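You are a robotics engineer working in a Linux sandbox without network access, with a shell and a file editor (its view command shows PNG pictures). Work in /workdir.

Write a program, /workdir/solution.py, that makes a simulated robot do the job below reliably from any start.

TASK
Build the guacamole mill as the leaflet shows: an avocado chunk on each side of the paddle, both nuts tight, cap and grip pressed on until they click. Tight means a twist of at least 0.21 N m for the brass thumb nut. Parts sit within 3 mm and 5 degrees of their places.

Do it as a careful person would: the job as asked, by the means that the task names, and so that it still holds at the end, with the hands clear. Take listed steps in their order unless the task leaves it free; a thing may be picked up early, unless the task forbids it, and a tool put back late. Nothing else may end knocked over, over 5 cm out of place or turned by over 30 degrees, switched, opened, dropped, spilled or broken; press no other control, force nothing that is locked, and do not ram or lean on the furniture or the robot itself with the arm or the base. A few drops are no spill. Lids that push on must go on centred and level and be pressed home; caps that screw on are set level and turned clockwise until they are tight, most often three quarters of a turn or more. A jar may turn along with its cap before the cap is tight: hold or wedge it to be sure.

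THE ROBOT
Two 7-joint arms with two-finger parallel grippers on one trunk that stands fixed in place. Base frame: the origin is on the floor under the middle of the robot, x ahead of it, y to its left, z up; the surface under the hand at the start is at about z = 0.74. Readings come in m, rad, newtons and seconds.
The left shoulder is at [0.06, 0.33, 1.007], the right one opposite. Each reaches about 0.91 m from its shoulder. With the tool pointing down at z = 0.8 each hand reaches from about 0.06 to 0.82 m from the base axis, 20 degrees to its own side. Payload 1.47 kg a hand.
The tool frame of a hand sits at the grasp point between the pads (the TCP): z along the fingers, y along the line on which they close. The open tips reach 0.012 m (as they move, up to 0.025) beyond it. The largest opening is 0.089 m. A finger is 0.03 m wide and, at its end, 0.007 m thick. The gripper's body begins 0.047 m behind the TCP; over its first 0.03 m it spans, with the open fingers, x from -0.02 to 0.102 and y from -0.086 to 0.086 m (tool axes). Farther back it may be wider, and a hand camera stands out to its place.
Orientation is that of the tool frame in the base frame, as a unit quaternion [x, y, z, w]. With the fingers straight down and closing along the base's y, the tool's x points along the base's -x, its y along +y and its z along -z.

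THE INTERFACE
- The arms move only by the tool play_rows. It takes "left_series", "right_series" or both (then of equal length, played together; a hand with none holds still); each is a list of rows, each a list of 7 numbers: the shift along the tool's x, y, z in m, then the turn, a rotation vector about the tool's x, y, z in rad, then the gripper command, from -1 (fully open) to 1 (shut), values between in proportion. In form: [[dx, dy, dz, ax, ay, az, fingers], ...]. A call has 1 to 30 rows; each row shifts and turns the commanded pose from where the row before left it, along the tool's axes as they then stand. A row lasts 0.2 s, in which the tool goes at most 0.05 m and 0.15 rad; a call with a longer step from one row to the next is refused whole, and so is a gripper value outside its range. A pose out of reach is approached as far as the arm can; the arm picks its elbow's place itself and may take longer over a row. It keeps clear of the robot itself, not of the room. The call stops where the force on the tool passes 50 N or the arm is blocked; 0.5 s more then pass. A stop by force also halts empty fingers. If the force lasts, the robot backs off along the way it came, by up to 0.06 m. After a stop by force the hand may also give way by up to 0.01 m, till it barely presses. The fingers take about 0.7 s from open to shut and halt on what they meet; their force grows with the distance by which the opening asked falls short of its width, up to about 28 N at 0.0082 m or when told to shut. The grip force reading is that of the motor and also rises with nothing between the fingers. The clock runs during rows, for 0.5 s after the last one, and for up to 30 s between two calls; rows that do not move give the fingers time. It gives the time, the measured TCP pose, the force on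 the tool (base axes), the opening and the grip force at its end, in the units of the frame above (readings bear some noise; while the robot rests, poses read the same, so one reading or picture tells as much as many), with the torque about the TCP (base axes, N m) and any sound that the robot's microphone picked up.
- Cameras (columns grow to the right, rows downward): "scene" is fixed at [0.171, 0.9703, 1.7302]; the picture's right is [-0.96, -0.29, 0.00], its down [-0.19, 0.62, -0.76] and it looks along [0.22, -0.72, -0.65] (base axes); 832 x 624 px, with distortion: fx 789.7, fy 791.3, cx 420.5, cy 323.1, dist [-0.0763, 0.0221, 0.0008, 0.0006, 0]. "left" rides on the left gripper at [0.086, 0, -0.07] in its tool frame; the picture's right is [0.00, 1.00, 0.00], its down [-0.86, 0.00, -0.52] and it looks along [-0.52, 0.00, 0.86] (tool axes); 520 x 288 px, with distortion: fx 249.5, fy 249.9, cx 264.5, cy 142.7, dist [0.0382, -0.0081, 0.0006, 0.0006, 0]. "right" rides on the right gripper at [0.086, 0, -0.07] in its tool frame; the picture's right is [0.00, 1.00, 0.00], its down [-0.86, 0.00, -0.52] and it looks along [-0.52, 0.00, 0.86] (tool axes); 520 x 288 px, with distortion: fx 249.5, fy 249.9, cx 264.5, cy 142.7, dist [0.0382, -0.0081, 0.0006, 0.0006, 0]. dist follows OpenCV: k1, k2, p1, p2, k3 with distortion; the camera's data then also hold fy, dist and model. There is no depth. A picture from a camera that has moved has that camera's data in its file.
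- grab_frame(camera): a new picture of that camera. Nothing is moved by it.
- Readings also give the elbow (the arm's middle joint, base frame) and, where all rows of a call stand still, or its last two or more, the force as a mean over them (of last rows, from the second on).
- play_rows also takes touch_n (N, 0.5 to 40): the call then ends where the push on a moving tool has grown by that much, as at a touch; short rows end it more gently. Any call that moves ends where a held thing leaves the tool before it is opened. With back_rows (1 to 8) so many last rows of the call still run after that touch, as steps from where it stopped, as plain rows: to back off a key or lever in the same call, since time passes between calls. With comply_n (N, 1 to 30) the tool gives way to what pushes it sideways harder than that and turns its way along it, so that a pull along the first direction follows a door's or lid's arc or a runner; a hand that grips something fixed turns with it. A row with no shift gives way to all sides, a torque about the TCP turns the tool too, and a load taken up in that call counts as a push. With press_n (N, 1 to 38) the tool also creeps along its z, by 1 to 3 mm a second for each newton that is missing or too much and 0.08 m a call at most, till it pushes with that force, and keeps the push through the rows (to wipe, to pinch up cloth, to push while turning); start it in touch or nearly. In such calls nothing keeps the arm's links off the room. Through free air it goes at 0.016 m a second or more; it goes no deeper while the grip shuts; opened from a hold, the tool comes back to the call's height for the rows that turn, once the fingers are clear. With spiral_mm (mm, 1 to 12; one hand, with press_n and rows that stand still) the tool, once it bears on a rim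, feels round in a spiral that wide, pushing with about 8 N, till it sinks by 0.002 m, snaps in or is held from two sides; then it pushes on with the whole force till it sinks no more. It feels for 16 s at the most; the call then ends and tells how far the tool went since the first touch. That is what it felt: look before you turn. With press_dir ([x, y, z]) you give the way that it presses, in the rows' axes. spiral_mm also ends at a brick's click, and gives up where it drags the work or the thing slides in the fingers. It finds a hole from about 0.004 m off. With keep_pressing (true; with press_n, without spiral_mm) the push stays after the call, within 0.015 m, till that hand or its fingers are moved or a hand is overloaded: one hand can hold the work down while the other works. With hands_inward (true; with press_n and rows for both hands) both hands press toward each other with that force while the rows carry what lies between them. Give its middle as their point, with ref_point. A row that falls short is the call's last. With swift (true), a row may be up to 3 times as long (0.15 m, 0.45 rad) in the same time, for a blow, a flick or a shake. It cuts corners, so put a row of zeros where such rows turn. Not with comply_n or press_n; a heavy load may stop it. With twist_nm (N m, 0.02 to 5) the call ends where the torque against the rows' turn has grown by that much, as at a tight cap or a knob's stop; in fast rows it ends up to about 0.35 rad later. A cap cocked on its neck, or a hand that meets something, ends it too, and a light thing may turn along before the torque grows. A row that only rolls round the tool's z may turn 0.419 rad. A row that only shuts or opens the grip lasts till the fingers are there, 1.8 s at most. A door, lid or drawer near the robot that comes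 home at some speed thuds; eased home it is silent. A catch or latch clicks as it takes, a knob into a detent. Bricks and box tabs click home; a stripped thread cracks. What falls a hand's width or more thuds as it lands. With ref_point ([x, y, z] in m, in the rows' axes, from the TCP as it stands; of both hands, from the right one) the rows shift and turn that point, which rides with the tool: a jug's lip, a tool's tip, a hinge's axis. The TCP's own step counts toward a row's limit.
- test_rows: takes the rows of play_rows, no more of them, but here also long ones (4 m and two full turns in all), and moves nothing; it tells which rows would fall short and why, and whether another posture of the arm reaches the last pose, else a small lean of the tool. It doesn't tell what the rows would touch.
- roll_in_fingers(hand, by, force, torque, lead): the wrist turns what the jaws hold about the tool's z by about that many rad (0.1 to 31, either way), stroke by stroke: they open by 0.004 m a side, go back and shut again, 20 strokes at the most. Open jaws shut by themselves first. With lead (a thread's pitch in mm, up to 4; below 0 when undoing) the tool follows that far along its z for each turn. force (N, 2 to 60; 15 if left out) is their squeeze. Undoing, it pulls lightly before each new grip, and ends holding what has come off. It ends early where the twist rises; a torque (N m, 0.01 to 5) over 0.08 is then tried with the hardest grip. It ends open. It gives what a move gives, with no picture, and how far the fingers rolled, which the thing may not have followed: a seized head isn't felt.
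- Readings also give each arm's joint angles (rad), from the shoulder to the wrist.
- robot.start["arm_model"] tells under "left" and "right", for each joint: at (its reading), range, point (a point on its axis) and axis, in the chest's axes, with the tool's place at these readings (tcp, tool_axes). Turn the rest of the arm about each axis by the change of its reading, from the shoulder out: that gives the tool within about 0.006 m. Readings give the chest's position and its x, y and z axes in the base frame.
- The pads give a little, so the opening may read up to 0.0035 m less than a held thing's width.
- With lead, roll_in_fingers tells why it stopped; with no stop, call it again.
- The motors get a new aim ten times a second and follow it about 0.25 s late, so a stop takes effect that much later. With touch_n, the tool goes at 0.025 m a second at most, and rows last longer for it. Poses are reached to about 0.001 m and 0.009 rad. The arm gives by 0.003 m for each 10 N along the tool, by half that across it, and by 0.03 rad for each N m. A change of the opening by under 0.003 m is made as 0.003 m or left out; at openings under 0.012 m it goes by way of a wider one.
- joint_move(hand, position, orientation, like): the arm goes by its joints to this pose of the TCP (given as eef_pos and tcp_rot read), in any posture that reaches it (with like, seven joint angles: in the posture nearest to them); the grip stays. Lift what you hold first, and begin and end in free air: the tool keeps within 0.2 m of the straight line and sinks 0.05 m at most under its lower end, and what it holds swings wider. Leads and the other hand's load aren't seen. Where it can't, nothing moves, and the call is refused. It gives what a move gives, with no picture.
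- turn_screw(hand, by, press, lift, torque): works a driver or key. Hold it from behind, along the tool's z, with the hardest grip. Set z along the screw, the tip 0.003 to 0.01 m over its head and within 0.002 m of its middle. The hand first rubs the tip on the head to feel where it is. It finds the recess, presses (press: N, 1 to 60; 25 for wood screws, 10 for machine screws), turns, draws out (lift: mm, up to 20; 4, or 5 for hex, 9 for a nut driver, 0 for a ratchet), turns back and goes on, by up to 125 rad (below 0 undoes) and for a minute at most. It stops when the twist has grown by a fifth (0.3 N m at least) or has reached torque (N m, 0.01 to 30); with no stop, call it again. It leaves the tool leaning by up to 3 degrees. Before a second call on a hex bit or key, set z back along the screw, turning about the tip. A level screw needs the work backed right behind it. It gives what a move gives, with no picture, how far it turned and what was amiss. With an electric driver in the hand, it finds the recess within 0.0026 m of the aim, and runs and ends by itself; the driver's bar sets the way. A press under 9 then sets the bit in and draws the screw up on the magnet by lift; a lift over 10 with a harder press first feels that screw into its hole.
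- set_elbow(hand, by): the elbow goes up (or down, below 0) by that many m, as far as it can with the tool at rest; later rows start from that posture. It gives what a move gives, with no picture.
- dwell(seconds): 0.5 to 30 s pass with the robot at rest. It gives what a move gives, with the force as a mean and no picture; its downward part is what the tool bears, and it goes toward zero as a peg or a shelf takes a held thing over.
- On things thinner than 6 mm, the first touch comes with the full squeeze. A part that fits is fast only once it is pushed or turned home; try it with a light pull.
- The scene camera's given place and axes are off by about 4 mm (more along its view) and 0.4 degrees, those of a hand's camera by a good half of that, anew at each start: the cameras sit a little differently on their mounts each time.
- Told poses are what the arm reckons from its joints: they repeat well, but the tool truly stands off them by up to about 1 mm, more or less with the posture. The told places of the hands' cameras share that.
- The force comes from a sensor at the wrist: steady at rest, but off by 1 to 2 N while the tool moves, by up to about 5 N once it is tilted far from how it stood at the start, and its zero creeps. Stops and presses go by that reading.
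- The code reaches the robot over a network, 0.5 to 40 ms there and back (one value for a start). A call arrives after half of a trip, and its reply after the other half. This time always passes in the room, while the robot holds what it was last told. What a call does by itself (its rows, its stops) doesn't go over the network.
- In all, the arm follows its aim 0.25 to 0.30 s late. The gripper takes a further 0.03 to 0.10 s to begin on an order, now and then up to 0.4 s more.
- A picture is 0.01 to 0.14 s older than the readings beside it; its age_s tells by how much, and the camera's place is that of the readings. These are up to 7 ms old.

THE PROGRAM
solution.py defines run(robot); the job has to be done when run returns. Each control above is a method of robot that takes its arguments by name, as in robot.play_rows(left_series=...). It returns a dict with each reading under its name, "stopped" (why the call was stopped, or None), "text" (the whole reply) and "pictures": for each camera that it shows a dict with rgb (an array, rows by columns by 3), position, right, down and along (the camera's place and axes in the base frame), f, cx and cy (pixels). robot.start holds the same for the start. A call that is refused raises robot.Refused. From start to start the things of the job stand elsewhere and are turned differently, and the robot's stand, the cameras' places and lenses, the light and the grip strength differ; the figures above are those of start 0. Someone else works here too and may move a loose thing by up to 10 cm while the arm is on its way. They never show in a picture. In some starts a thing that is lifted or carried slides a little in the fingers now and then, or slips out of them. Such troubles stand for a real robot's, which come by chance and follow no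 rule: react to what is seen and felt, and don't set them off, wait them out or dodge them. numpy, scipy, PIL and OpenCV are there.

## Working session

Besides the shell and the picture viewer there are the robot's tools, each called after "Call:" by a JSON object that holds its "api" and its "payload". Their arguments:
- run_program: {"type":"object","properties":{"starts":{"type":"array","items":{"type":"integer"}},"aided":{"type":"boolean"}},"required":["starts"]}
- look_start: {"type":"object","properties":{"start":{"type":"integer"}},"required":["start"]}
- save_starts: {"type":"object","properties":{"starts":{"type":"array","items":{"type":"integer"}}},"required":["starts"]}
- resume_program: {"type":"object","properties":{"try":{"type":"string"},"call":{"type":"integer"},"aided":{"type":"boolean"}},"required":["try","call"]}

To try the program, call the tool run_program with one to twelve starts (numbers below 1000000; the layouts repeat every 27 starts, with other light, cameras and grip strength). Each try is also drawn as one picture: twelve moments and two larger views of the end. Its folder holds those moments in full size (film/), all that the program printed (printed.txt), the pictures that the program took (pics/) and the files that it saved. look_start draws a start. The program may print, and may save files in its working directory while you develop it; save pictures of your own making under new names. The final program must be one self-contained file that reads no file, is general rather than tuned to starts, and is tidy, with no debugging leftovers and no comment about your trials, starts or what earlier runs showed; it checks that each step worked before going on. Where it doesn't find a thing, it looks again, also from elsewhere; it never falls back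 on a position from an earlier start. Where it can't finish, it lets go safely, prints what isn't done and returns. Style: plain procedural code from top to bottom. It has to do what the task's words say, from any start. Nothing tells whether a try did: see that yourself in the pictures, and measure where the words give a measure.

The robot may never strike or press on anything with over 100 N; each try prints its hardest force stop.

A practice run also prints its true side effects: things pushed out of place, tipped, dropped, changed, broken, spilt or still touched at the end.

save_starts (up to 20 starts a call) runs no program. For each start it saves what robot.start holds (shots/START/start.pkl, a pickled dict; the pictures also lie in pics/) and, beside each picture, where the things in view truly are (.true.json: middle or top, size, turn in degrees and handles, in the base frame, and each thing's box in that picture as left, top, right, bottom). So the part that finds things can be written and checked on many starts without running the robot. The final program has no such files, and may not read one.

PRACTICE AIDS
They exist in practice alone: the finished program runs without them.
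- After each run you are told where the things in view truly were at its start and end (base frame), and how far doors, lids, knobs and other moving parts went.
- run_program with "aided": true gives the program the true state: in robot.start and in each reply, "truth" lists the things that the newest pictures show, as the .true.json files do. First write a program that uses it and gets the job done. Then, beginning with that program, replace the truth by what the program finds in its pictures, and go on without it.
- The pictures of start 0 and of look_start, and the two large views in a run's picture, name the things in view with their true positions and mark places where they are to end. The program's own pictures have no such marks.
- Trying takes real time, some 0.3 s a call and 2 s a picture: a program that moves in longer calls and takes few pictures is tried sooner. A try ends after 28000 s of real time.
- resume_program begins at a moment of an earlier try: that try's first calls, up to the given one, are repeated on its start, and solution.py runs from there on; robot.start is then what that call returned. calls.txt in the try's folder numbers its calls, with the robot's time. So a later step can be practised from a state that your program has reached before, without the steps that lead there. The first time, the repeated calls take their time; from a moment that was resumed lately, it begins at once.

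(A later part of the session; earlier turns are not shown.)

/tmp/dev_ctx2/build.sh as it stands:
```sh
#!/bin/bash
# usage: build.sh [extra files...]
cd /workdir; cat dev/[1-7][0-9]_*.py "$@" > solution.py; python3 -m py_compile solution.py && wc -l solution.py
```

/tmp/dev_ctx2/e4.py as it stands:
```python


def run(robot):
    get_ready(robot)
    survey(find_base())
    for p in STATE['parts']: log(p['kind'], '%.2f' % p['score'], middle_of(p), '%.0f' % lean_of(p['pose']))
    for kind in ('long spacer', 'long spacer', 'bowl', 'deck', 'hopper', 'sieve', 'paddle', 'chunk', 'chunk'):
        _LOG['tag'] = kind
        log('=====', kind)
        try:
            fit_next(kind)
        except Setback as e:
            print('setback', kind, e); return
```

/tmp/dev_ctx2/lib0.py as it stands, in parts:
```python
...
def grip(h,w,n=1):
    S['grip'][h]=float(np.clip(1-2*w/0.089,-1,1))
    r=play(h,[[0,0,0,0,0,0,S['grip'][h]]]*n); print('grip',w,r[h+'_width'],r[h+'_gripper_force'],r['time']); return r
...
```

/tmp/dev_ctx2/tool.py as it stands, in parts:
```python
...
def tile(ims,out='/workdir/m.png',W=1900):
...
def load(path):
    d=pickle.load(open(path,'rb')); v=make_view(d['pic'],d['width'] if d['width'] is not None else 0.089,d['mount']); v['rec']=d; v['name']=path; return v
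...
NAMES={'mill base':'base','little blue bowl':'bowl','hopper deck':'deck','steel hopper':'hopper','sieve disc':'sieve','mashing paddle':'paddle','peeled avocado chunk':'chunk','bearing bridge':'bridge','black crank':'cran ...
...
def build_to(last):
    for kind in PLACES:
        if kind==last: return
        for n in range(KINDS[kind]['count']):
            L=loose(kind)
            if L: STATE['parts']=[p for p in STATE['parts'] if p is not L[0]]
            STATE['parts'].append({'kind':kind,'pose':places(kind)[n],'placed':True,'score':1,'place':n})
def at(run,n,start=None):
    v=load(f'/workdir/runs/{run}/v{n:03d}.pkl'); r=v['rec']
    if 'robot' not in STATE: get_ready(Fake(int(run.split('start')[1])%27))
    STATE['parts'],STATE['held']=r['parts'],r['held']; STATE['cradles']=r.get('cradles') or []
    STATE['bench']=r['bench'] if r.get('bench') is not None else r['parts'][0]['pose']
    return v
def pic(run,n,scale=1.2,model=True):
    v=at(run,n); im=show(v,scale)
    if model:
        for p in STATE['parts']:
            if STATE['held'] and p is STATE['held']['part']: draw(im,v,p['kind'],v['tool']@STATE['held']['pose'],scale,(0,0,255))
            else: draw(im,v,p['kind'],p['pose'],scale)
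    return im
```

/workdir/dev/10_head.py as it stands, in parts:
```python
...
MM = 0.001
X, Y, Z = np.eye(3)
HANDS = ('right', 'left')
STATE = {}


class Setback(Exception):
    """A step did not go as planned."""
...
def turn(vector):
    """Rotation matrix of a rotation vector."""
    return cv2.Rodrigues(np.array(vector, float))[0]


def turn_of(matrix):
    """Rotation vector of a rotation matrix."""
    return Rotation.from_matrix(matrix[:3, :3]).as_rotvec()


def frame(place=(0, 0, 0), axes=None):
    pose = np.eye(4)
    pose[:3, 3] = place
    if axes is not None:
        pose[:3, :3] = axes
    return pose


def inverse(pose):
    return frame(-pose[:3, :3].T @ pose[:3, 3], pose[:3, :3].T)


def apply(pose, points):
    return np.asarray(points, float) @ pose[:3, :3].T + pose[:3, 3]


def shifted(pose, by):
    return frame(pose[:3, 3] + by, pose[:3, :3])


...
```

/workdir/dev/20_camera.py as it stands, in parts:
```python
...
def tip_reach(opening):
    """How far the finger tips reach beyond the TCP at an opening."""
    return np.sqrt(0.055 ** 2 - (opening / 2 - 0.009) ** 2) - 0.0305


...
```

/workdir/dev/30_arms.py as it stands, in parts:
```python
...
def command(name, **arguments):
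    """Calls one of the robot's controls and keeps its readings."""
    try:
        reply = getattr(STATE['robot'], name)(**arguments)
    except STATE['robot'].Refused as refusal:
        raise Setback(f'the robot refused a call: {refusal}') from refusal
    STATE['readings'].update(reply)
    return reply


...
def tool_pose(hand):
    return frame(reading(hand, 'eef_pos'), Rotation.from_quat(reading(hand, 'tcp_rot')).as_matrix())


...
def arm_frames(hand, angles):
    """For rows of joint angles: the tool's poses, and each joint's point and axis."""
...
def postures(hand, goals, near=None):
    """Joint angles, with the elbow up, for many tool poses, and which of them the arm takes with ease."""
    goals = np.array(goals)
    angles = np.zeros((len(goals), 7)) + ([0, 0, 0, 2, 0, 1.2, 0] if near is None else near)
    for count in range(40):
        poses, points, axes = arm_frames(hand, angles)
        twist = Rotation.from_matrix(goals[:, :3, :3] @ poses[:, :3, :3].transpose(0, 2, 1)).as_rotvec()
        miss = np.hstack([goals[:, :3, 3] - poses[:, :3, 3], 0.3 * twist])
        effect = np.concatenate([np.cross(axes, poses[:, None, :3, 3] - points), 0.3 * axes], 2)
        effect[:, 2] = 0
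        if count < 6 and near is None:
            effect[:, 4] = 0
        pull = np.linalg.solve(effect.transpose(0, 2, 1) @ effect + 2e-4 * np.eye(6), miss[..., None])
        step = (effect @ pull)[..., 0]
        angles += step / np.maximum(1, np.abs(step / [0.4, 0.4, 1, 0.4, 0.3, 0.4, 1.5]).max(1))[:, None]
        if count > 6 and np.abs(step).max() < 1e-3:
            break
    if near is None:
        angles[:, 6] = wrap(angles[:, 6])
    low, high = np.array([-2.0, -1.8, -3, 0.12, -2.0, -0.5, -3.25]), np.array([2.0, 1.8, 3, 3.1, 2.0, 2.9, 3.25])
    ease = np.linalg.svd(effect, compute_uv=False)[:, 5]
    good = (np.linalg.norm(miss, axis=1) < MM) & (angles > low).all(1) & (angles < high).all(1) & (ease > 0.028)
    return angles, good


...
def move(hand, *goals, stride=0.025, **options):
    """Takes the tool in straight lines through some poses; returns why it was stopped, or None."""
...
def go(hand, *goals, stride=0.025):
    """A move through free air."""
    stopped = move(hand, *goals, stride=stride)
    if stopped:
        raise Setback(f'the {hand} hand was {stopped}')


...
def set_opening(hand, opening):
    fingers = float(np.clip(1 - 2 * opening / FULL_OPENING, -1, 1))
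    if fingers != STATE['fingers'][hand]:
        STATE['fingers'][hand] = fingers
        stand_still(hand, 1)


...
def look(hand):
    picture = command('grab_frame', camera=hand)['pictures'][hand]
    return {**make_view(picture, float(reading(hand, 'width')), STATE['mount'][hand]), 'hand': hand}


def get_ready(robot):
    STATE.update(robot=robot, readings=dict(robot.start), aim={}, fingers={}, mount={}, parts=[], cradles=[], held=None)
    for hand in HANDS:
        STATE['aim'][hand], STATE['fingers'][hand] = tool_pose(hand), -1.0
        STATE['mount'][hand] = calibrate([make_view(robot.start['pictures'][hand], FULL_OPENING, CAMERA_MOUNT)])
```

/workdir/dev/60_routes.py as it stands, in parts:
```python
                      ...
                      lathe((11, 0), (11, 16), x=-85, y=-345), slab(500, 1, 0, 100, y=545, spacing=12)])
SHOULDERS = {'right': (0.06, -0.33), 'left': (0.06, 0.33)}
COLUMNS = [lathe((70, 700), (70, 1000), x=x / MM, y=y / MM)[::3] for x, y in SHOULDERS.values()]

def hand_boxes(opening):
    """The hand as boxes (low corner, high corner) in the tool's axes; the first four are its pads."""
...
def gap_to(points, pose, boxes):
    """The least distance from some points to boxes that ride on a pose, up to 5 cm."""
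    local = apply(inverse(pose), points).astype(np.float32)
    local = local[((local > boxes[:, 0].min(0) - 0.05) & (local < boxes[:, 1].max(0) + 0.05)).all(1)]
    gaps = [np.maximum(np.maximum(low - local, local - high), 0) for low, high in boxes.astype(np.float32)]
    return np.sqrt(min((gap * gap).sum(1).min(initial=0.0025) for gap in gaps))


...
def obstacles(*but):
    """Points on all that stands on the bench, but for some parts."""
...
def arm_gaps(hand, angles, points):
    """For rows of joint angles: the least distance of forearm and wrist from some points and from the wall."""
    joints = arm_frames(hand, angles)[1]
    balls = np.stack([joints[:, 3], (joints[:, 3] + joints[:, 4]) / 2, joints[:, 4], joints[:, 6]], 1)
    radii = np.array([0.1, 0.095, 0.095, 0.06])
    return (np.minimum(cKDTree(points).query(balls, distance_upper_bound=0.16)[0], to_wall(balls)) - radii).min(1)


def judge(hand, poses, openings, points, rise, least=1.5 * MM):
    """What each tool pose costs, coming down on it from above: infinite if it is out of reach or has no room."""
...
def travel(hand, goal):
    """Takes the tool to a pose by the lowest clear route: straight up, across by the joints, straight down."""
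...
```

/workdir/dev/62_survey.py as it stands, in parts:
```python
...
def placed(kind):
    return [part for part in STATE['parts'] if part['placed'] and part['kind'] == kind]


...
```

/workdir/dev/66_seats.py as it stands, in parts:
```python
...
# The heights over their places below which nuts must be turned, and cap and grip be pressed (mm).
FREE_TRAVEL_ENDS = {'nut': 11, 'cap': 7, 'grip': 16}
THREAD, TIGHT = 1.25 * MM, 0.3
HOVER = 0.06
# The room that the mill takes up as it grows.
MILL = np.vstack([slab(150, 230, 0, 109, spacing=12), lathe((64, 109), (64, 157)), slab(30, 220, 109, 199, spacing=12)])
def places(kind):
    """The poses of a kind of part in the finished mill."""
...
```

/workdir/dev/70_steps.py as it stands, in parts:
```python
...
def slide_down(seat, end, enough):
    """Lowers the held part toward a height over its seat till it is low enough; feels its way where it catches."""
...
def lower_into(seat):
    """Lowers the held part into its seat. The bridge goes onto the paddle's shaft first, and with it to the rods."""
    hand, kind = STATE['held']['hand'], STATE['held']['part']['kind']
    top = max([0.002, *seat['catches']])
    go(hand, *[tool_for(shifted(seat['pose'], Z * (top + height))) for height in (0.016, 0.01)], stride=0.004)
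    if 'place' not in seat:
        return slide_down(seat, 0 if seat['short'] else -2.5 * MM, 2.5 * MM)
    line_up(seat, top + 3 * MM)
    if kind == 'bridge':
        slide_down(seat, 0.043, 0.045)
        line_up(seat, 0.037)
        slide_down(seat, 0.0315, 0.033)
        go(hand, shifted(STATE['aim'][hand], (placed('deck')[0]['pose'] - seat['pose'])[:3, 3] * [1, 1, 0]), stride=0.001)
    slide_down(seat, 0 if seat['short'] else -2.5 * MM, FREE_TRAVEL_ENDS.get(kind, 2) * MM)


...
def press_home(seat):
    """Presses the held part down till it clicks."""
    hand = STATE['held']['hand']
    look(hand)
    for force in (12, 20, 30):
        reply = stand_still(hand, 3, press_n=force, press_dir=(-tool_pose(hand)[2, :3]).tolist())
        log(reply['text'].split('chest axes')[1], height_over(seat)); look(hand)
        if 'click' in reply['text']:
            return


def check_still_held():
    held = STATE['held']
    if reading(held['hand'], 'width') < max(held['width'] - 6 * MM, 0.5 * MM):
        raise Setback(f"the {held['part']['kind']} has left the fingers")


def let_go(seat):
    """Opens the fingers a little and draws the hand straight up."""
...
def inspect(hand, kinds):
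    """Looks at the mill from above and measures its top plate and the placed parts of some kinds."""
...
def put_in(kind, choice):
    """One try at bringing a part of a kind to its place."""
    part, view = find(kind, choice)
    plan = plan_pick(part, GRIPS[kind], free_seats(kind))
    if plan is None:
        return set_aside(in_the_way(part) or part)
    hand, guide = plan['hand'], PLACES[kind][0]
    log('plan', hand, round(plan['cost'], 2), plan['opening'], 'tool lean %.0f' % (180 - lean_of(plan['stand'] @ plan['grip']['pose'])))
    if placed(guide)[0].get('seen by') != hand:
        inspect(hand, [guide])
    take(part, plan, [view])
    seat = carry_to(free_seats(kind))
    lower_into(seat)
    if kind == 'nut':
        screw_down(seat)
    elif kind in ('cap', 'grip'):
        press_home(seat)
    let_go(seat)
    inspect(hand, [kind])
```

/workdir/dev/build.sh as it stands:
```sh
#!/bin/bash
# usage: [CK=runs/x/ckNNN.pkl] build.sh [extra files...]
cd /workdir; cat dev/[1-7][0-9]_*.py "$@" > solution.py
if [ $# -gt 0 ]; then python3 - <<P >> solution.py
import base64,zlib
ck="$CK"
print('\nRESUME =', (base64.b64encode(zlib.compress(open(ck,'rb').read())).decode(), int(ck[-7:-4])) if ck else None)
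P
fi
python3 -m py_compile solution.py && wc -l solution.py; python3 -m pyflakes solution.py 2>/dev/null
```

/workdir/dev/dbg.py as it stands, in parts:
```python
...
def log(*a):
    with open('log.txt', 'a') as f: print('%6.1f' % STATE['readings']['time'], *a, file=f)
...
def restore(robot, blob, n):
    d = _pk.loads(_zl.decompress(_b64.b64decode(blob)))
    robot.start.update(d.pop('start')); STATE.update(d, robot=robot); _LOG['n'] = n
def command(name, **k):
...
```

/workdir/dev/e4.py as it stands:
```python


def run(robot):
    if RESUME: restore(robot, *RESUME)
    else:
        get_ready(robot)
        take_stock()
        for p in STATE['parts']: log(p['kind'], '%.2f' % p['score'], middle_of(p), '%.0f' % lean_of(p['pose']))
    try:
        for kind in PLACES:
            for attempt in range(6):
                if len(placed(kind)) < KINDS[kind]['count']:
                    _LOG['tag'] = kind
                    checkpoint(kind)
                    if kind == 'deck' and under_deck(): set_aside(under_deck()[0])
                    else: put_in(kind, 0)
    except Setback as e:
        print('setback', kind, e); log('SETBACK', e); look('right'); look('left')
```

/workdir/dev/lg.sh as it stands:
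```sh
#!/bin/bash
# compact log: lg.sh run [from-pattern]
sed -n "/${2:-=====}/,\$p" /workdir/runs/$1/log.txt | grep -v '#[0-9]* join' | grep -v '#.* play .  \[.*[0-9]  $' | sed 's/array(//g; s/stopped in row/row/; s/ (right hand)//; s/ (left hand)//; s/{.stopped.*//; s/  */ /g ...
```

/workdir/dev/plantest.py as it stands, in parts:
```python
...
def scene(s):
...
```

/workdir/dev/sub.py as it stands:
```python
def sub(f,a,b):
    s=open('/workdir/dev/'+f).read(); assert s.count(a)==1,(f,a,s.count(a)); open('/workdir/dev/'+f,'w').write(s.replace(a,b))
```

```bash
cd /workdir; cat > /tmp/a.py <<'E'
exec(open('/workdir/dev/plantest.py').read().split("if __name__")[0])
scene(6)
for h in HANDS:
    m=STATE['robot'].start['arm_model'][h]; print(h,np.array(m['range']).T)
    P,pts,ax=arm_frames(h,np.zeros((1,7))); print(P[0]); print(np.c_[pts[0],ax[0]])
def ik(hand,goal,n=200):
    rng=np.random.default_rng(0); R=np.array(STATE['robot'].start['arm_model'][hand]['range']); lo,hi=R[:,0]+0.1,R[:,1]-0.1
    a=rng.uniform(np.maximum(lo,-3),np.minimum(hi,3),(n,7)); a[:,2]=rng.normal(0,0.6,n); a[:,0]=rng.normal(0.3,.6,n); a[:,1]=rng.normal(0,.6,n)
    for c in range(80):
        poses,points,axes=arm_frames(hand,a)
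        tw=Rotation.from_matrix(goal[:3,:3]@poses[:,:3,:3].transpose(0,2,1)).as_rotvec()
        miss=np.hstack([goal[:3,3]-poses[:,:3,3],0.3*tw]); e=np.concatenate([np.cross(axes,poses[:,None,:3,3]-points),0.3*axes],2)
        st=(e@np.linalg.solve(e.transpose(0,2,1)@e+2e-4*np.eye(6),miss[...,None]))[...,0]
        a=np.clip(a+st/np.maximum(1,np.abs(st).max(1)/0.4)[:,None],lo,hi)
    ok=np.linalg.norm(miss,axis=1)<1e-3
    return a[ok],np.linalg.svd(e,compute_uv=False)[ok,5]
for s in (6,15,18):
    scene(s); build_to(None); b=STATE['bench'][:3,3]; print(s,b)
    pts=obstacles(); g=placed('grip')[0]['pose']
    for hand in HANDS:
        for up in (1,-1):
          for hd in (-30,0,30):
            z=turn(Z*np.radians(hd))@X; y=Z*up; R=np.c_[np.cross(y,z),y,z]
            p=frame(g[:3,3]+Z*0.0115-z*0.012,R)
            a,ease=ik(hand,p,100)
            if len(a):
                gp=arm_gaps(hand,a,pts); k=np.argmin(np.abs(a[:,2])+10*(gp<0.0)+np.abs(a[:,0])*.3)
                print('  ',hand,up,hd,len(a),a[k].round(2),'ease %.3f gap %.3f'%(ease[k],gp[k]),arm_frames(hand,a[k:k+1])[1][0,[3,4]].round(2).tolist())
E
python3 /tmp/a.py 2>&1 | head -90
```

```text
right [[-3.0543 -2.0246 -3.0543 -0.0524 -3.0543 -1.6581 -3.0543]
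 [ 3.0543  2.0595  3.0543  3.1591  3.0543  3.1067  3.0543]]
[[-1.      0.0001 -0.0001 -0.0412]
 [-0.0001 -1.     -0.0001 -0.3298]
 [-0.0001 -0.0001  1.      1.8891]
 [ 0.      0.      0.      1.    ]]
[[ 0.0599 -0.3299  1.0069  0.      0.      1.    ]
 [ 0.0599 -0.3299  1.0069 -0.      1.      0.    ]
 [ 0.0599 -0.3299  1.2999 -0.     -0.      1.    ]
 [ 0.1124 -0.3299  1.2999 -0.0001  1.     -0.    ]
 [ 0.0349 -0.3299  1.6424 -0.0001 -0.0001  1.    ]
 [ 0.0349 -0.3299  1.6424 -0.0001  1.      0.0001]
 [-0.0412 -0.3299  1.7393 -0.0001 -0.0001  1.    ]]
left [[-3.0543 -2.0246 -3.0543 -0.0524 -3.0543 -1.6581 -3.0543]
 [ 3.0543  2.0595  3.0543  3.1591  3.0543  3.1067  3.0543]]
[[-1.      0.0001  0.0002 -0.0411]
 [-0.0001 -1.      0.0001  0.3303]
 [ 0.0002  0.0001  1.      1.8892]
 [ 0.      0.      0.      1.    ]]
[[ 0.0599  0.3301  1.0069  0.      0.     -1.    ]
 [ 0.0599  0.3301  1.0069 -0.0001  1.      0.    ]
 [ 0.0599  0.3301  1.2998  0.      0.     -1.0001]
 [ 0.1124  0.3301  1.2999 -0.      1.     -0.    ]
 [ 0.0349  0.3301  1.6424 -0.0001 -0.     -1.    ]
 [ 0.0349  0.3301  1.6424 -0.      1.     -0.    ]
 [-0.0411  0.3302  1.7394 -0.0002 -0.0001 -1.    ]]
6 [ 0.459 -0.153  0.752]
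   right 1 -30 76 [ 0.96  0.52 -0.    2.5   1.48 -1.56 -1.69] ease 0.131 gap 0.045 [[0.17, -0.17, 1.24], [0.24, -0.08, 0.9]]
   right 1 0 36 [ 0.57 -0.49 -0.01  3.03 -2.49  1.08  1.22] ease 0.082 gap 0.013 [[-0.02, -0.38, 1.29], [0.2, -0.24, 1.05]]
   right 1 30 33 [ 0.03 -0.51  0.01  3.04  2.57  1.04  1.89] ease 0.082 gap 0.011 [[-0.04, -0.33, 1.29], [0.22, -0.32, 1.05]]
   right -1 -30 68 [ 0.96  0.52 -0.    2.5   1.48 -1.56  1.45] ease 0.131 gap 0.045 [[0.17, -0.17, 1.23], [0.24, -0.08, 0.9]]
   right -1 0 30 [ 0.27 -0.51  0.33  3.02 -2.45  0.99 -1.81] ease 0.082 gap 0.018 [[-0.04, -0.34, 1.29], [0.2, -0.23, 1.05]]
   right -1 30 26 [ 0.01 -0.51  0.03  3.04  2.57  1.05 -1.24] ease 0.082 gap 0.010 [[-0.04, -0.33, 1.29], [0.22, -0.32, 1.05]]
   left 1 -30 67 [ 1.03  0.36  0.09  2.09 -2.43  1.03 -2.03] ease 0.131 gap 0.046 [[0.13, 0.2, 1.26], [0.25, -0.06, 1.05]]
   left 1 0 68 [ 1.23  0.61  0.08  1.73 -1.8   1.41 -2.36] ease 0.130 gap 0.058 [[0.13, 0.13, 1.22], [0.2, -0.16, 1.03]]
   left 1 30 36 [ 1.36  1.13 -0.02  0.87 -1.43  1.84 -2.69] ease 0.054 gap -0.017 [[0.12, 0.05, 1.09], [0.2, -0.29, 1.01]]
   left -1 -30 65 [ 1.26  0.78 -0.06  1.91  0.76 -1.2  -1.85] ease 0.108 gap 0.045 [[0.14, 0.1, 1.18], [0.22, -0.1, 0.91]]
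   left -1 0 72 [ 1.4   0.62 -0.13  1.73 -1.72  1.32  0.8 ] ease 0.128 gap 0.057 [[0.1, 0.12, 1.22], [0.2, -0.16, 1.03]]
   left -1 30 59 [ 1.26  1.14  0.22  0.87 -1.62  1.93  0.45] ease 0.054 gap -0.017 [[0.14, 0.05, 1.08], [0.2, -0.29, 1.01]]
15 [0.465 0.05  0.752]
   right 1 -30 74 [ 1.3   0.91 -0.16  1.61  1.77 -1.56 -2.22] ease 0.096 gap 0.045 [[0.14, -0.08, 1.15], [0.26, 0.16, 0.92]]
   right 1 0 72 [ 1.19  0.6  -0.04  2.3   1.18 -1.46 -1.78] ease 0.123 gap 0.062 [[0.14, -0.14, 1.22], [0.21, 0.0, 0.91]]
   right 1 30 37 [ 0.77 -0.14 -0.    2.72 -2.86  1.03  1.42] ease 0.113 gap 0.078 [[0.07, -0.32, 1.3], [0.25, -0.15, 1.05]]
   right -1 -30 70 [ 1.06  0.4   0.16  2.07 -1.49  1.72 -2.24] ease 0.140 gap 0.045 [[0.13, -0.19, 1.26], [0.22, 0.08, 1.04]]
   right -1 0 70 [ 0.95  0.06  0.14  2.52 -1.99  1.33 -2.08] ease 0.131 gap 0.070 [[0.09, -0.27, 1.3], [0.21, -0.05, 1.05]]
   right -1 30 44 [ 0.8   0.47  0.    2.66  0.28 -1.56  1.56] ease 0.116 gap 0.057 [[0.18, -0.2, 1.24], [0.24, -0.14, 0.9]]
   left 1 -30 49 [ 0.79 -0.09  0.03  2.67 -2.8   1.04 -1.75] ease 0.116 gap 0.045 [[0.08, 0.31, 1.3], [0.25, 0.13, 1.05]]
   left 1 0 70 [ 0.98  0.12  0.15  2.45 -1.96  1.35 -2.1 ] ease 0.136 gap 0.070 [[0.1, 0.25, 1.29], [0.21, 0.03, 1.05]]
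   left 1 30 73 [ 1.08  0.46  0.16  1.98 -1.48  1.74 -2.27] ease 0.138 gap 0.078 [[0.14, 0.17, 1.25], [0.22, -0.1, 1.04]]
   left -1 -30 41 [ 0.77 -0.09  0.05  2.67 -2.8   1.04  1.39] ease 0.116 gap 0.045 [[0.08, 0.31, 1.3], [0.25, 0.13, 1.05]]
   left -1 0 72 [ 1.21  0.64 -0.02  2.21  1.21 -1.45 -1.84] ease 0.121 gap 0.063 [[0.14, 0.13, 1.21], [0.21, -0.03, 0.91]]
   left -1 30 74 [ 0.98  0.47  0.28  1.98 -1.51  1.78  0.88] ease 0.135 gap 0.078 [[0.15, 0.17, 1.25], [0.22, -0.1, 1.04]]
18 [ 0.655 -0.1    0.752]
   right 1 -30 75 [ 0.66  0.38 -0.02  2.08 -1.89  1.31  0.94] ease 0.144 gap 0.045 [[0.19, -0.23, 1.26], [0.41, -0.07, 1.04]]
   right 1 0 64 [ 0.38  0.18  0.03  2.34 -2.65  1.01  1.29] ease 0.126 gap 0.070 [[0.16, -0.29, 1.29], [0.4, -0.18, 1.05]]
   right 1 30 60 [ 0.16  0.18 -0.01  2.34  2.69  1.    1.83] ease 0.125 gap 0.078 [[0.16, -0.31, 1.29], [0.42, -0.27, 1.05]]
   right -1 -30 63 [ 0.71  0.87 -0.    1.68  1.28 -1.38  1.01] ease 0.095 gap 0.045 [[0.26, -0.16, 1.16], [0.45, 0.0, 0.92]]
   right -1 0 65 [ 0.48  0.63  0.    2.24  0.5  -1.33  1.44] ease 0.125 gap 0.061 [[0.25, -0.23, 1.21], [0.4, -0.15, 0.9]]
   right -1 30 57 [ 0.05  0.62  0.03  2.26 -0.46 -1.33  1.67] ease 0.125 gap 0.057 [[0.27, -0.32, 1.21], [0.43, -0.3, 0.9]]
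   left 1 -30 48 [ 0.8   0.92  0.01  1.62  0.33 -1.    1.38] ease 0.107 gap 0.045 [[0.25, 0.14, 1.14], [0.42, -0.04, 0.9]]
   left 1 0 35 [ 0.91  0.74  0.01  1.5  -2.02  1.08 -2.35] ease 0.117 gap 0.070 [[0.2, 0.14, 1.19], [0.4, -0.11, 1.03]]
   left 1 30 19 [ 1.03  1.43 -0.01  0.36 -1.57  1.55 -2.92] ease 0.000 gap 0.078 [[0.21, 0.07, 1.0], [0.39, -0.23, 1.0]]
   left -1 -30 53 [ 0.72  0.59  0.03  1.71 -2.82  0.75  1.32] ease 0.112 gap 0.045 [[0.21, 0.19, 1.22], [0.44, -0.02, 1.05]]
   left -1 0 57 [ 0.81  0.75  0.15  1.51 -2.08  1.14  0.76] ease 0.120 gap 0.070 [[0.22, 0.15, 1.19], [0.4, -0.11, 1.03]]
   left -1 30 64 [ 1.03  1.43  0.02  0.36 -1.59  1.56  0.22] ease 0.000 gap 0.078 [[0.21, 0.07, 1.0], [0.39, -0.23, 1.0]]
```

```bash
cd /workdir; cat > /tmp/e.py <<'E'
exec(open('dev/sub.py').read())
sub('30_arms.py',"""    angles = np.zeros((len(goals), 7)) + ([0, 0, 0, 2, 0, 1.2, 0] if near is None else near)
""","""    angles = np.zeros((len(goals), 7)) + ([0, 0, 0, 2, 0, 1.2, 0] if near is None else near)
    if near is None:
        outward = goals[:, :3, 3] - [*SHOULDERS[hand], 0]
        level = goals[:, 2, 2] > -0.1
        angles[level, 4] = 2 * np.sign(np.cross(outward, goals[:, :3, 2])[level, 2]) * (1 if hand == 'right' else -1)
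""")
sub('30_arms.py',"""    low, high = np.array([-2.0, -1.8, -3, 0.12, -2.0, -0.5, -3.25]), np.array([2.0, 1.8, 3, 3.1, 2.0, 2.9, 3.25])
""","""    low, high = np.array([-2.0, -1.8, -3, 0.12, -2.8, -0.5, -3.25]), np.array([2.0, 1.8, 3, 3.1, 2.8, 2.9, 3.25])
""")
sub('60_routes.py',"SHOULDERS = {'right': (0.06, -0.33), 'left': (0.06, 0.33)}\n","")
sub('10_head.py',"HANDS = ('right', 'left')\n","HANDS = ('right', 'left')\nSHOULDERS = {'right': (0.06, -0.33), 'left': (0.06, 0.33)}\n")
sub('30_arms.py',"""    STATE['readings'].update(reply)
""","""    STATE['readings'].update(reply)
    STATE['heard'] += reply.get('heard') or ''
""")
sub('30_arms.py',"cradles=[], held=None)","cradles=[], held=None, heard='')")
sub('70_steps.py',"""def check_still_held():""",'''def plan_squeeze():
    """The hand and the level tool pose with one finger under the crank's end and the other over the grip."""
    place, points = places('grip')[0], obstacles(*placed('crank'), *placed('grip'))
    ways = [turn(Z * np.radians(heading)) @ place[:3, 0] for heading in (0, -10, 10, -20, 20, -30, 30, -40, 40)]
    goals = [frame(apply(place, [0, aside, 0.0115]) - way * (tip_reach(SQUEEZE_OPENING) - 0.007), np.c_[np.cross(up, way), up, way])
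             for way in ways for aside in (0.005, 0.008) for up in (Z, -Z)]
    gaps = np.array([min(gap_to(points, goal @ frame(-Z * back), hand_boxes(SQUEEZE_OPENING)) for back in (0, 0.01, 0.02))
                     for goal in goals])
    plans = []
    for rank, hand in enumerate(HANDS):
        costs = judge(hand, [goal @ frame(-Z * 0.05) for goal in goals], [SQUEEZE_OPENING], obstacles(), 0.04)
        costs[(gaps < MM) | ~postures(hand, goals)[1]] = np.inf
        costs += np.arange(len(goals)) / 30 + rank
        plans.append((costs.min(), hand, goals[costs.argmin()]))
    cost, hand, goal = min(plans, key=lambda plan: plan[0])
    if not np.isfinite(cost):
        raise Setback('no hand gets round the end of the crank')
    return hand, goal


def squeeze_grip():
    """Presses the grip onto its pin between two fingers, since the crank would give way to a push from above."""
    hand, goal = plan_squeeze()
    travel(hand, goal @ frame(-Z * 0.05))
    set_opening(hand, SQUEEZE_OPENING)
    look(hand)
    go(hand, goal @ frame(-Z * 0.027), stride=0.008)
    go(hand, shifted(STATE['aim'][hand], Z * (goal[2, 3] - tool_pose(hand)[2, 3])))
    log('squeeze', tool_pose(hand)[:3, 3] - goal[:3, 3], np.degrees(turn_of(inverse(goal) @ tool_pose(hand))))
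    stopped = move(hand, STATE['aim'][hand] @ frame(Z * 0.027), stride=0.003, touch_n=2.5)
    look(hand)
    if not stopped:
        for opening in (0.051, 0.0475, 0.044, 0.041, 0):
            set_opening(hand, opening)
            log(STATE['heard']); look(hand)
        set_opening(hand, SQUEEZE_OPENING)
    go(hand, STATE['aim'][hand] @ frame(-Z * 0.05), stride=0.005)


def check_still_held():''')
sub('66_seats.py',"HOVER = 0.06\n","HOVER, SQUEEZE_OPENING = 0.06, 0.058\n")
sub('66_seats.py',"'cap': 7, 'grip': 16}","'cap': 4, 'grip': 6}")
sub('70_steps.py',"""    slide_down(seat, 0 if seat['short'] else -2.5 * MM, FREE""","""    slide_down(seat, 0 if seat['short'] else 2 * MM if kind == 'grip' else -2.5 * MM, FREE""")
sub('70_steps.py',"""    elif kind in ('cap', 'grip'):
        press_home(seat)
    let_go(seat)
    inspect(hand, [kind])""","""    elif kind == 'cap':
        press_home(seat)
    let_go(seat)
    inspect(hand, [kind])
    if kind == 'grip':
        squeeze_grip()
        inspect(hand, ['crank', 'cap', 'grip'])""")
sub('70_steps.py',"if 'click' in reply['text']:","if reply.get('heard'):")
sub('dbg.py',"STATE.update(d, robot=robot)","STATE.update({'heard': '', **d}, robot=robot)")
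E
python3 /tmp/e.py; cat > /tmp/a.py <<'E'
exec(open('/workdir/dev/plantest.py').read().split("if __name__")[0])
for s in (6,15,18,0,4,2,12,7,5,22):
    scene(s); build_to(None); b=STATE['bench'][:3,3]
    t=time.time()
    try:
        h,g=plan_squeeze(); print(s,b,h,round(np.degrees(np.arctan2(g[1,2],g[0,2]))),g[2,1],postures(h,[g,g@frame(-Z*.05)])[0].round(2).tolist(),'%.1f'%(time.time()-t))
    except Setback as e: print(s,b,e)
E
python3 /tmp/a.py
```

```text
6 [ 0.459 -0.153  0.752] right -11 1.0 [[0.79, -0.35, 0.0, 2.95, -2.09, 1.28, 1.1], [1.02, -0.46, 0.0, 3.04, -1.87, 1.38, 1.03]] 1.0
15 [0.465 0.05  0.752] right 0 1.0 [[1.1, 0.07, 0.0, 2.51, -1.98, 1.33, 1.06], [1.25, 0.02, 0.0, 2.58, -1.85, 1.41, 1.05]] 1.1
18 [ 0.655 -0.1    0.752] right 0 1.0 [[0.43, 0.18, 0.0, 2.34, -2.63, 1.01, 1.28], [0.49, 0.06, 0.0, 2.5, -2.58, 1.07, 1.27]] 1.0
0 [ 0.613 -0.152  0.752] right 0 1.0 [[0.34, 0.02, 0.0, 2.54, -2.74, 1.03, 1.35], [0.4, -0.12, 0.0, 2.71, -2.68, 1.07, 1.33]] 1.0
4 [0.465 0.    0.752] right 0 1.0 [[1.03, -0.05, 0.0, 2.66, -2.05, 1.3, 1.1], [1.19, -0.12, 0.0, 2.74, -1.9, 1.38, 1.08]] 1.0
2 [0.515 0.    0.752] right 0 1.0 [[0.89, 0.03, 0.0, 2.55, -2.17, 1.23, 1.12], [1.03, -0.05, 0.0, 2.66, -2.05, 1.3, 1.1]] 1.1
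12 [ 0.565 -0.098  0.752] right 0 1.0 [[0.55, -0.04, 0.0, 2.63, -2.51, 1.11, 1.25], [0.65, -0.17, 0.0, 2.77, -2.41, 1.15, 1.22]] 1.1
7 [ 0.615 -0.05   0.752] right 0 1.0 [[0.59, 0.15, 0.0, 2.39, -2.46, 1.08, 1.21], [0.67, 0.04, 0.0, 2.54, -2.38, 1.14, 1.19]] 1.0
5 [ 0.465 -0.05   0.752] right 0 1.0 [[0.92, -0.18, 0.0, 2.79, -2.15, 1.26, 1.13], [1.11, -0.28, 0.0, 2.89, -1.98, 1.34, 1.09]] 1.0
22 [ 0.565 -0.15   0.752] right 0 1.0 [[0.41, -0.11, 0.0, 2.7, -2.67, 1.07, 1.33], [0.48, -0.26, 0.0, 2.85, -2.59, 1.09, 1.29]] 1.0
```

```bash
cd /workdir; CK=runs/021_start6/ck611.pkl dev/build.sh dev/dbg.py dev/e4.py
```

```text
1660 solution.py
```

Call:
{"api": "resume_program", "payload": {"try": "021_start6", "call": 611, "aided": true}}

```text
start 6: the program ran to its end; ended at 1246 s after 51 calls; force stops 0; side effects: none; picture: runs/022_start6/film.png
truly, at the start (base frame, m): mill base middle [0.459, -0.153, 0.852], turned -91.0 degrees; little blue bowl middle [0.481, -0.373, 0.78], turned -91.0 degrees; long spacer middle [0.578, -0.222, 0.777], turned -138.0 degrees; short spacer middle [0.38, -0.57, 0.782], turned 115.0 degrees; long spacer middle [0.511, -0.498, 0.789], turned 63.0 degrees; short spacer middle [0.323, -0.511, 0.782], turned -170.0 degrees; hopper deck middle [0.482, 0.137, 0.767], turned -91.0 degrees; steel hopper middle [0.305, 0.263, 0.785], turned 130.0 degrees; sieve disc middle [0.256, 0.058, 0.761], turned 97.0 degrees; mashing paddle middle [0.37, -0.497, 0.816], turned -91.0 degrees; peeled avocado chunk middle [0.363, -0.352, 0.766], turned -91.0 degrees; peeled avocado chunk middle [0.293, -0.351, 0.766], turned -91.0 degrees; bearing bridge middle [0.339, -0.151, 0.768], turned -91.0 degrees; black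 crank middle [0.275, -0.082, 0.777], turned -91.0 degrees; brass thumb nut middle [0.325, -0.44, 0.759], turned -111.0 degrees; brass thumb nut middle [0.444, -0.582, 0.759], turned -123.0 degrees
truly, at the end (base frame, m): mill base middle [0.459, -0.153, 0.852], turned -90.0 degrees; little blue bowl middle [0.458, -0.152, 0.802], turned 13.0 degrees; long spacer middle [0.459, -0.062, 0.811], turned 106.0 degrees; short spacer middle [0.459, -0.245, 0.891], turned -103.0 degrees; hopper deck middle [0.459, -0.153, 0.855], turned -90.0 degrees; steel hopper middle [0.459, -0.153, 0.876], turned 115.0 degrees; sieve disc middle [0.459, -0.153, 0.856], turned 112.0 degrees; peeled avocado chunk middle [0.432, -0.156, 0.864], turned 90.0 degrees; peeled avocado chunk middle [0.485, -0.153, 0.864], turned -90.0 degrees; bearing bridge middle [0.459, -0.153, 0.928], turned 90.0 degrees; black crank middle [0.458, -0.185, 0.97], turned -90.0 degrees; brass thumb nut middle [0.459, -0.061, 0.942], turned -18.0 degrees; brass thumb nut middle [0.459, -0.245, 0.942], turned 125.0 degrees; brass shaft cap middle [0.458, -0.154, 0.977], turned 67.0 degrees; green crank grip middle [0.457, -0.217, 0.983], turned -33.0 degrees; long bamboo board middle [0.399, -0.152, 0.754], turned -91.0 degrees
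truly, parts that move: brown carton right bottom flap turns from 90 (shut) to 0 (open) degrees: -0 at the start, -0 to -0 on the way, -0 at the end; brown carton back bottom flap turns from 90 (shut) to 0 (open) degrees: 0 at the start, 0 to 0 on the way, 0 at the end
```

```bash
cd /workdir; W=250 dev/lg.sh 022_start6 'line' | grep -v '^$' | head -150; grep 'play' runs/022_start6/log.txt | tail -12 | cut -c1-200
```

```text
1201.3 line [-0.0005 -0.0008 0.0276] [-0.2 -0.2853 -0.1175]
1202.3 line [0.0004 0.0006 0.0239] [ 0.1975 -0.2229 0.1298]
1203.0 line [ 0.0005 -0.0006 0.0237] [-0.4507 0.2128 0.0513]
1205.8 #632 play r {'touch_n': 4} [ 0.4717 -0.2293 0.9958] F [-0.2, -0.2, -1.0] T [0.11, 0.01, 0.0] w 0.0255 27.9 
1205.8 height 0.0015 [ 0. -0.0004]
1212.4 #638 look right
1212.4 measure bridge 0.52 [ 0.4595 -0.1508 0.921 ] [ 0.0003 -0. -0. ] -0.2
1212.4 measure grip 0.72 [ 0.4586 -0.2185 0.968 ] [-0.0002 -0.0024 0. ] -45.8
1218.5 #642 look right
1220.4 squeeze [-0.0264 0.005 -0.0003] [-0.0107 -0.0404 -0.1142]
1222.8 #645 play r {'touch_n': 2.5} [ 0.4455 -0.2084 0.9788] F [0.2, -0.9, -0.6] T [-0.1, -0.1, 0.13] w 0.0576 0.0 
1222.8 #646 look right
1223.8 
1223.8 #648 look right
1225.1 
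1225.1 #650 look right
1226.8 
1226.8 #652 look right
1232.4 #653 play r [ 0.4452 -0.2086 0.9785] F [0.1, -0.6, -2.0] T [-0.15, -0.08, 0.13] w 0.0475 16.5 {'heard': 'snap'}
1232.4 snap
1232.4 #654 look right
1238.0 snap
1238.0 #656 look right
1245.9 #662 look right
1245.9 measure bridge 0.54 [ 0.4593 -0.1508 0.921 ] [-0.0003 0. -0. ] -0.3
1245.9 measure crank 0.72 [ 0.4584 -0.1538 0.956 ] [-0.0009 -0.0002 -0. ] -0.5
1245.9 measure cap 0.96 [ 0.4585 -0.154 0.968 ] [-0.0003 0.0003 0. ] 29.7
1245.9 measure grip 0.77 [ 0.4576 -0.2174 0.968 ] [-0.0006 0.001 0. ] -45.9
1219.7 #643 play r  [ 0.4191 -0.2035  0.9797] F [0.1, -0.8, -0.6] T [-0.1, -0.11, 0.12] w 0.0576 0.1  
1220.4 #644 play r  [ 0.4189 -0.2031  0.9792] F [0.2, -0.8, -0.5] T [-0.1, -0.1, 0.11] w 0.0576 0.1  
1222.8 #645 play r {'touch_n': 2.5} [ 0.4455 -0.2084  0.9788] F [0.2, -0.9, -0.6] T [-0.1, -0.1, 0.13] w 0.0576 0.0  
1223.8 #647 play r  [ 0.4454 -0.2085  0.9787] F [0.1, -0.8, -0.9] T [-0.09, -0.1, 0.12] w 0.0504 0.3  
1225.1 #649 play r  [ 0.4454 -0.2084  0.9787] F [0.0, -1.0, -0.6] T [-0.08, -0.1, 0.16] w 0.0488 2.9  
1226.8 #651 play r  [ 0.4454 -0.2084  0.9787] F [0.1, -0.8, -0.4] T [-0.07, -0.08, 0.13] w 0.0484 10.7  
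1232.4 #653 play r  [ 0.4452 -0.2086  0.9785] F [0.1, -0.6, -2.0] T [-0.15, -0.08, 0.13] w 0.0475 16.5  {'heard': 'snap'}
1238.0 #655 play r  [ 0.4451 -0.2086  0.9793] F [0.1, -0.5, -2.3] T [-0.16, -0.1, 0.1] w 0.0475 27.5  
1239.0 #657 play r  [ 0.4451 -0.2085  0.9796] F [0.3, -0.9, -0.6] T [-0.09, -0.1, 0.12] w 0.0583 0.0  
1241.6 #658 play r  [ 0.3968 -0.1986  0.9794] F [0.2, -0.7, -0.6] T [-0.09, -0.11, 0.1] w 0.0583 0.1  
1242.7 #659 play r  [ 0.3962 -0.1987  0.9999] F [0.0, -0.6, -0.6] T [-0.1, -0.11, 0.09] w 0.0583 0.1  
1245.9 #661 play r  [ 0.4223 -0.1505  1.0568] F [0.1, -0.4, -0.3] T [0.0, -0.02, 0.03] w 0.0583 0.1  
```

```bash
cd /workdir; cat > /tmp/a.py <<'E'
exec(open('/workdir/dev/tool.py').read())
for n in (638,642,646,652,654,662):
    v=at('022_start6',n)
    print(n,[(NAMES[t['name']],t['centre'],t['tilt'],t['foot_top_z']) for t in v['rec']['truth'] if NAMES.get(t['name']) in('crank','cap','grip')])
tile([pic('022_start6',n,1.8,False) for n in (642,646,654,662)])
E
python3 /tmp/a.py
```

```text
638 [('crank', [0.459, -0.185, 0.971], 3, [0.952, 0.989]), ('cap', [0.459, -0.154, 0.977], 1, [0.968, 0.986]), ('grip', [0.458, -0.217, 0.984], 3, [0.966, 1.003])]
642 [('crank', [0.459, -0.185, 0.971], 3, [0.952, 0.989]), ('cap', [0.459, -0.154, 0.977], 1, [0.968, 0.986]), ('grip', [0.458, -0.217, 0.984], 3, [0.966, 1.003])]
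646 [('crank', [0.459, -0.185, 0.971], 3, [0.952, 0.989]), ('cap', [0.459, -0.154, 0.977], 1, [0.968, 0.986]), ('grip', [0.458, -0.217, 0.984], 3, [0.966, 1.003])]
652 [('crank', [0.458, -0.185, 0.971], 1, [0.954, 0.988]), ('cap', [0.459, -0.154, 0.977], 0, [0.968, 0.986]), ('grip', [0.458, -0.216, 0.986], 1, [0.968, 1.004])]
654 [('crank', [0.458, -0.185, 0.972], 2, [0.955, 0.989]), ('cap', [0.459, -0.154, 0.977], 1, [0.968, 0.986]), ('grip', [0.458, -0.217, 0.985], 2, [0.967, 1.003])]
662 [('crank', [0.458, -0.185, 0.97], 3, [0.952, 0.989]), ('cap', [0.458, -0.154, 0.977], 1, [0.968, 0.986]), ('grip', [0.457, -0.217, 0.983], 3, [0.965, 1.001])]
```

View /workdir/m.png

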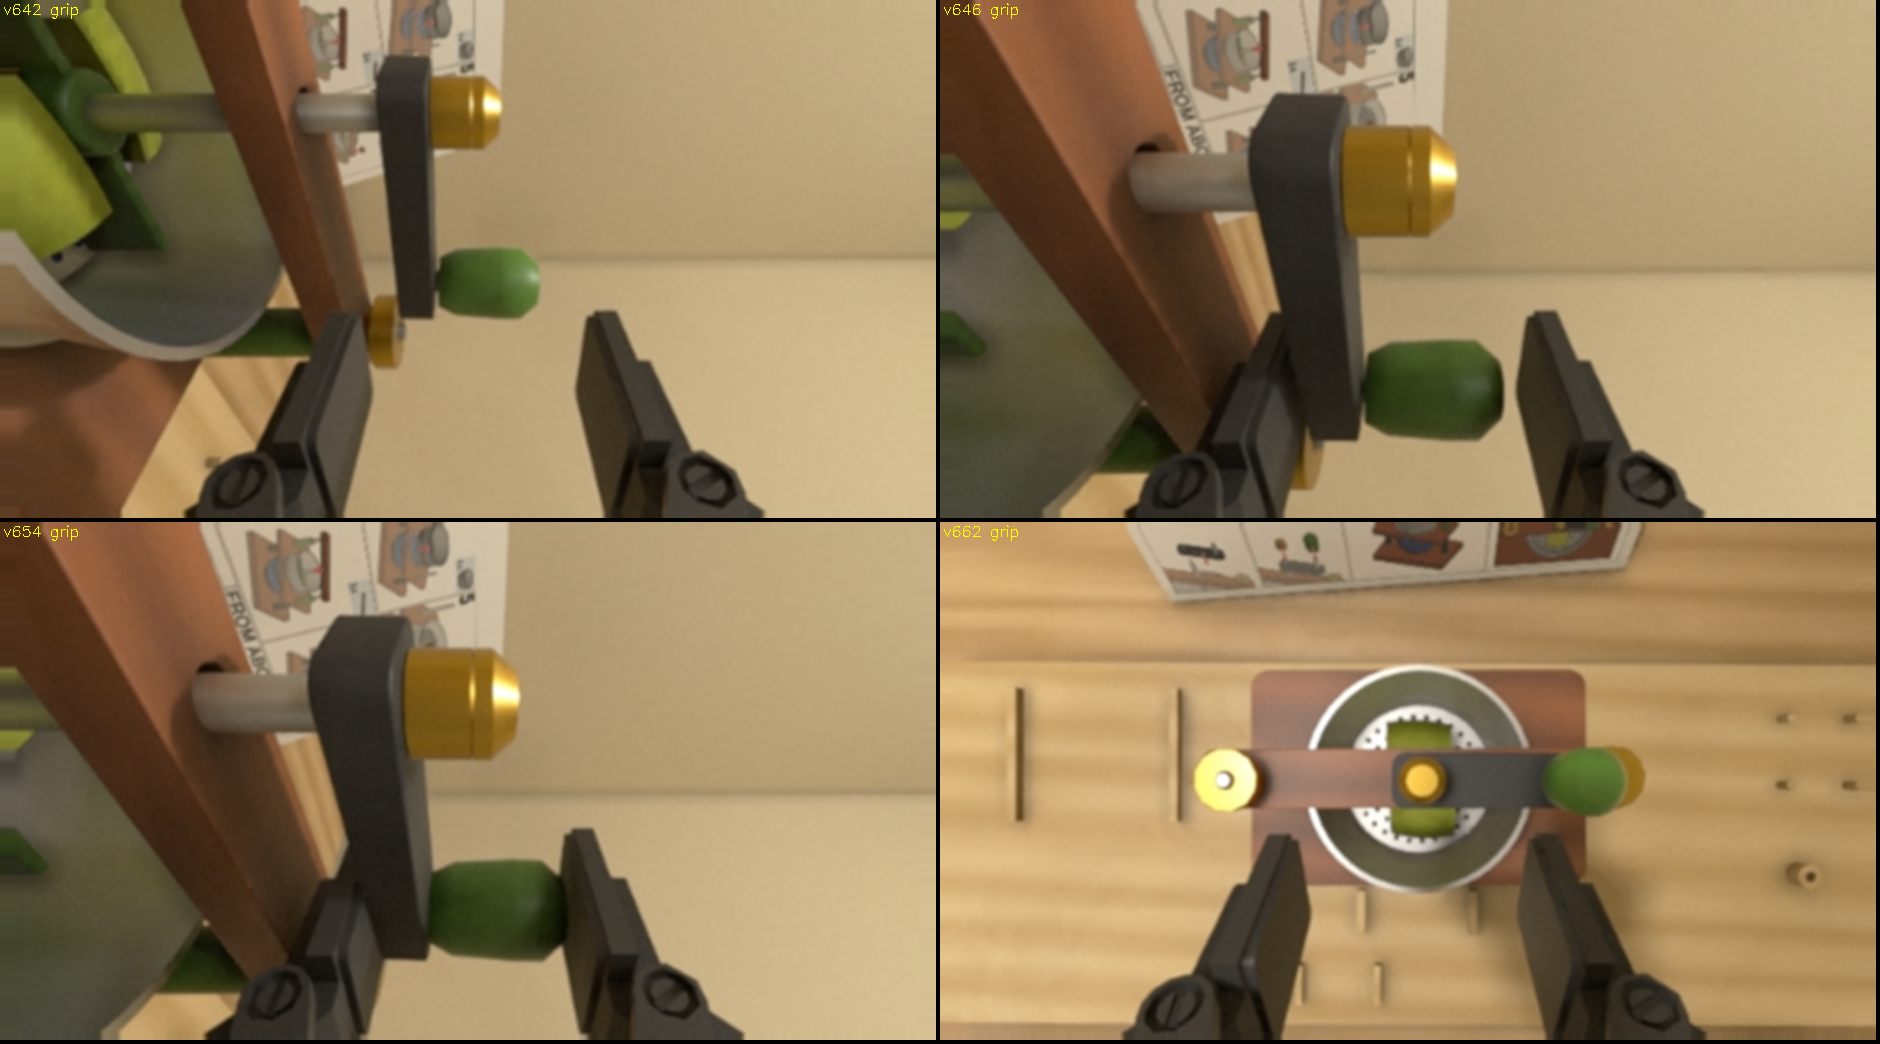

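```bash
cd /workdir; grep -h measure runs/01[3-9]*/log.txt runs/02*/log.txt | awk '{k=$3; s=$4; if ($3=="long"||$3=="short") {s=$5}; a[k]=a[k]" "s} END {for (k in a) print k, a[k]}'; grep -h -B1 -A3 'in hand' runs/019_start6/log.txt | grep -i 'w 0.04' | head -5; cat > /tmp/a.py <<'E'
exec(open('/workdir/dev/tool.py').read())
last=None
for r in ('017_start6','019_start6','020_start6','021_start6','022_start6'):
  for f in sorted(glob.glob(f'/workdir/runs/{r}/v*.pkl')):
    d=pickle.load(open(f,'rb'))
    c=[(t['centre'],t['yaw'],t['tilt']) for t in d['truth'] if 'avoc' in t['name'] and t['centre'][2]>0.8]
    if len(c)==2 and c!=last: print(f[-19:],d['tag'],c); last=c
E
python3 /tmp/a.py
```

```text
sieve  0.22 0.04
cap  0.96 0.96
nut  0.07 0.12 0.63 0.06 0.57 0.07 0.53
chunk  0.55 0.51 0.38
hopper  0.38
base  0.82 0.83 0.83 0.83 0.86 0.88 0.85 0.87 0.88 0.85 0.85 0.84 1.0 0.98
short  0.44 0.43 0.76
long  0.67 0.66 0.73 0.67 0.67 0.72 0.7 0.71 0.74 0.72 0.69 0.76
deck  0.82 0.84 0.87 0.88 0.89 0.9 0.92 0.91 0.96
crank  0.51 0.72
play  r r
bridge  0.78 0.72 0.7 0.71 0.68 0.54 0.55 0.53 0.52 0.54
paddle  0.89
bowl  0.99
grip  0.7 0.72 0.77
017_start6/v366.pkl bridge [([0.432, -0.155, 0.864], 90.0, 0), ([0.484, -0.153, 0.864], -90.0, 0)]
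017_start6/v412.pkl bridge [([0.432, -0.155, 0.864], 90.0, 0), ([0.485, -0.153, 0.864], -90.0, 0)]
019_start6/v390.pkl bridge [([0.432, -0.155, 0.864], 90.0, 0), ([0.484, -0.153, 0.864], -90.0, 0)]
019_start6/v452.pkl nut [([0.432, -0.155, 0.864], 90.0, 0), ([0.485, -0.153, 0.864], -90.0, 0)]
020_start6/v431.pkl nut [([0.432, -0.155, 0.864], 90.0, 0), ([0.484, -0.153, 0.864], -90.0, 0)]
020_start6/v476.pkl nut [([0.432, -0.155, 0.864], 90.0, 0), ([0.485, -0.153, 0.864], -90.0, 0)]
021_start6/v539.pkl None [([0.431, -0.156, 0.864], 90.0, 0), ([0.484, -0.154, 0.864], -90.0, 0)]
021_start6/v544.pkl None [([0.432, -0.156, 0.864], 90.0, 0), ([0.484, -0.154, 0.864], -90.0, 0)]
021_start6/v554.pkl None [([0.432, -0.156, 0.864], 90.0, 0), ([0.485, -0.154, 0.864], -90.0, 0)]
021_start6/v606.pkl cap [([0.432, -0.156, 0.864], 90.0, 0), ([0.485, -0.153, 0.864], -90.0, 0)]
021_start6/v638.pkl grip [([0.432, -0.154, 0.864], 90.0, 0), ([0.485, -0.153, 0.864], -90.0, 0)]
022_start6/v627.pkl grip [([0.432, -0.156, 0.864], 90.0, 0), ([0.485, -0.153, 0.864], -90.0, 0)]
```

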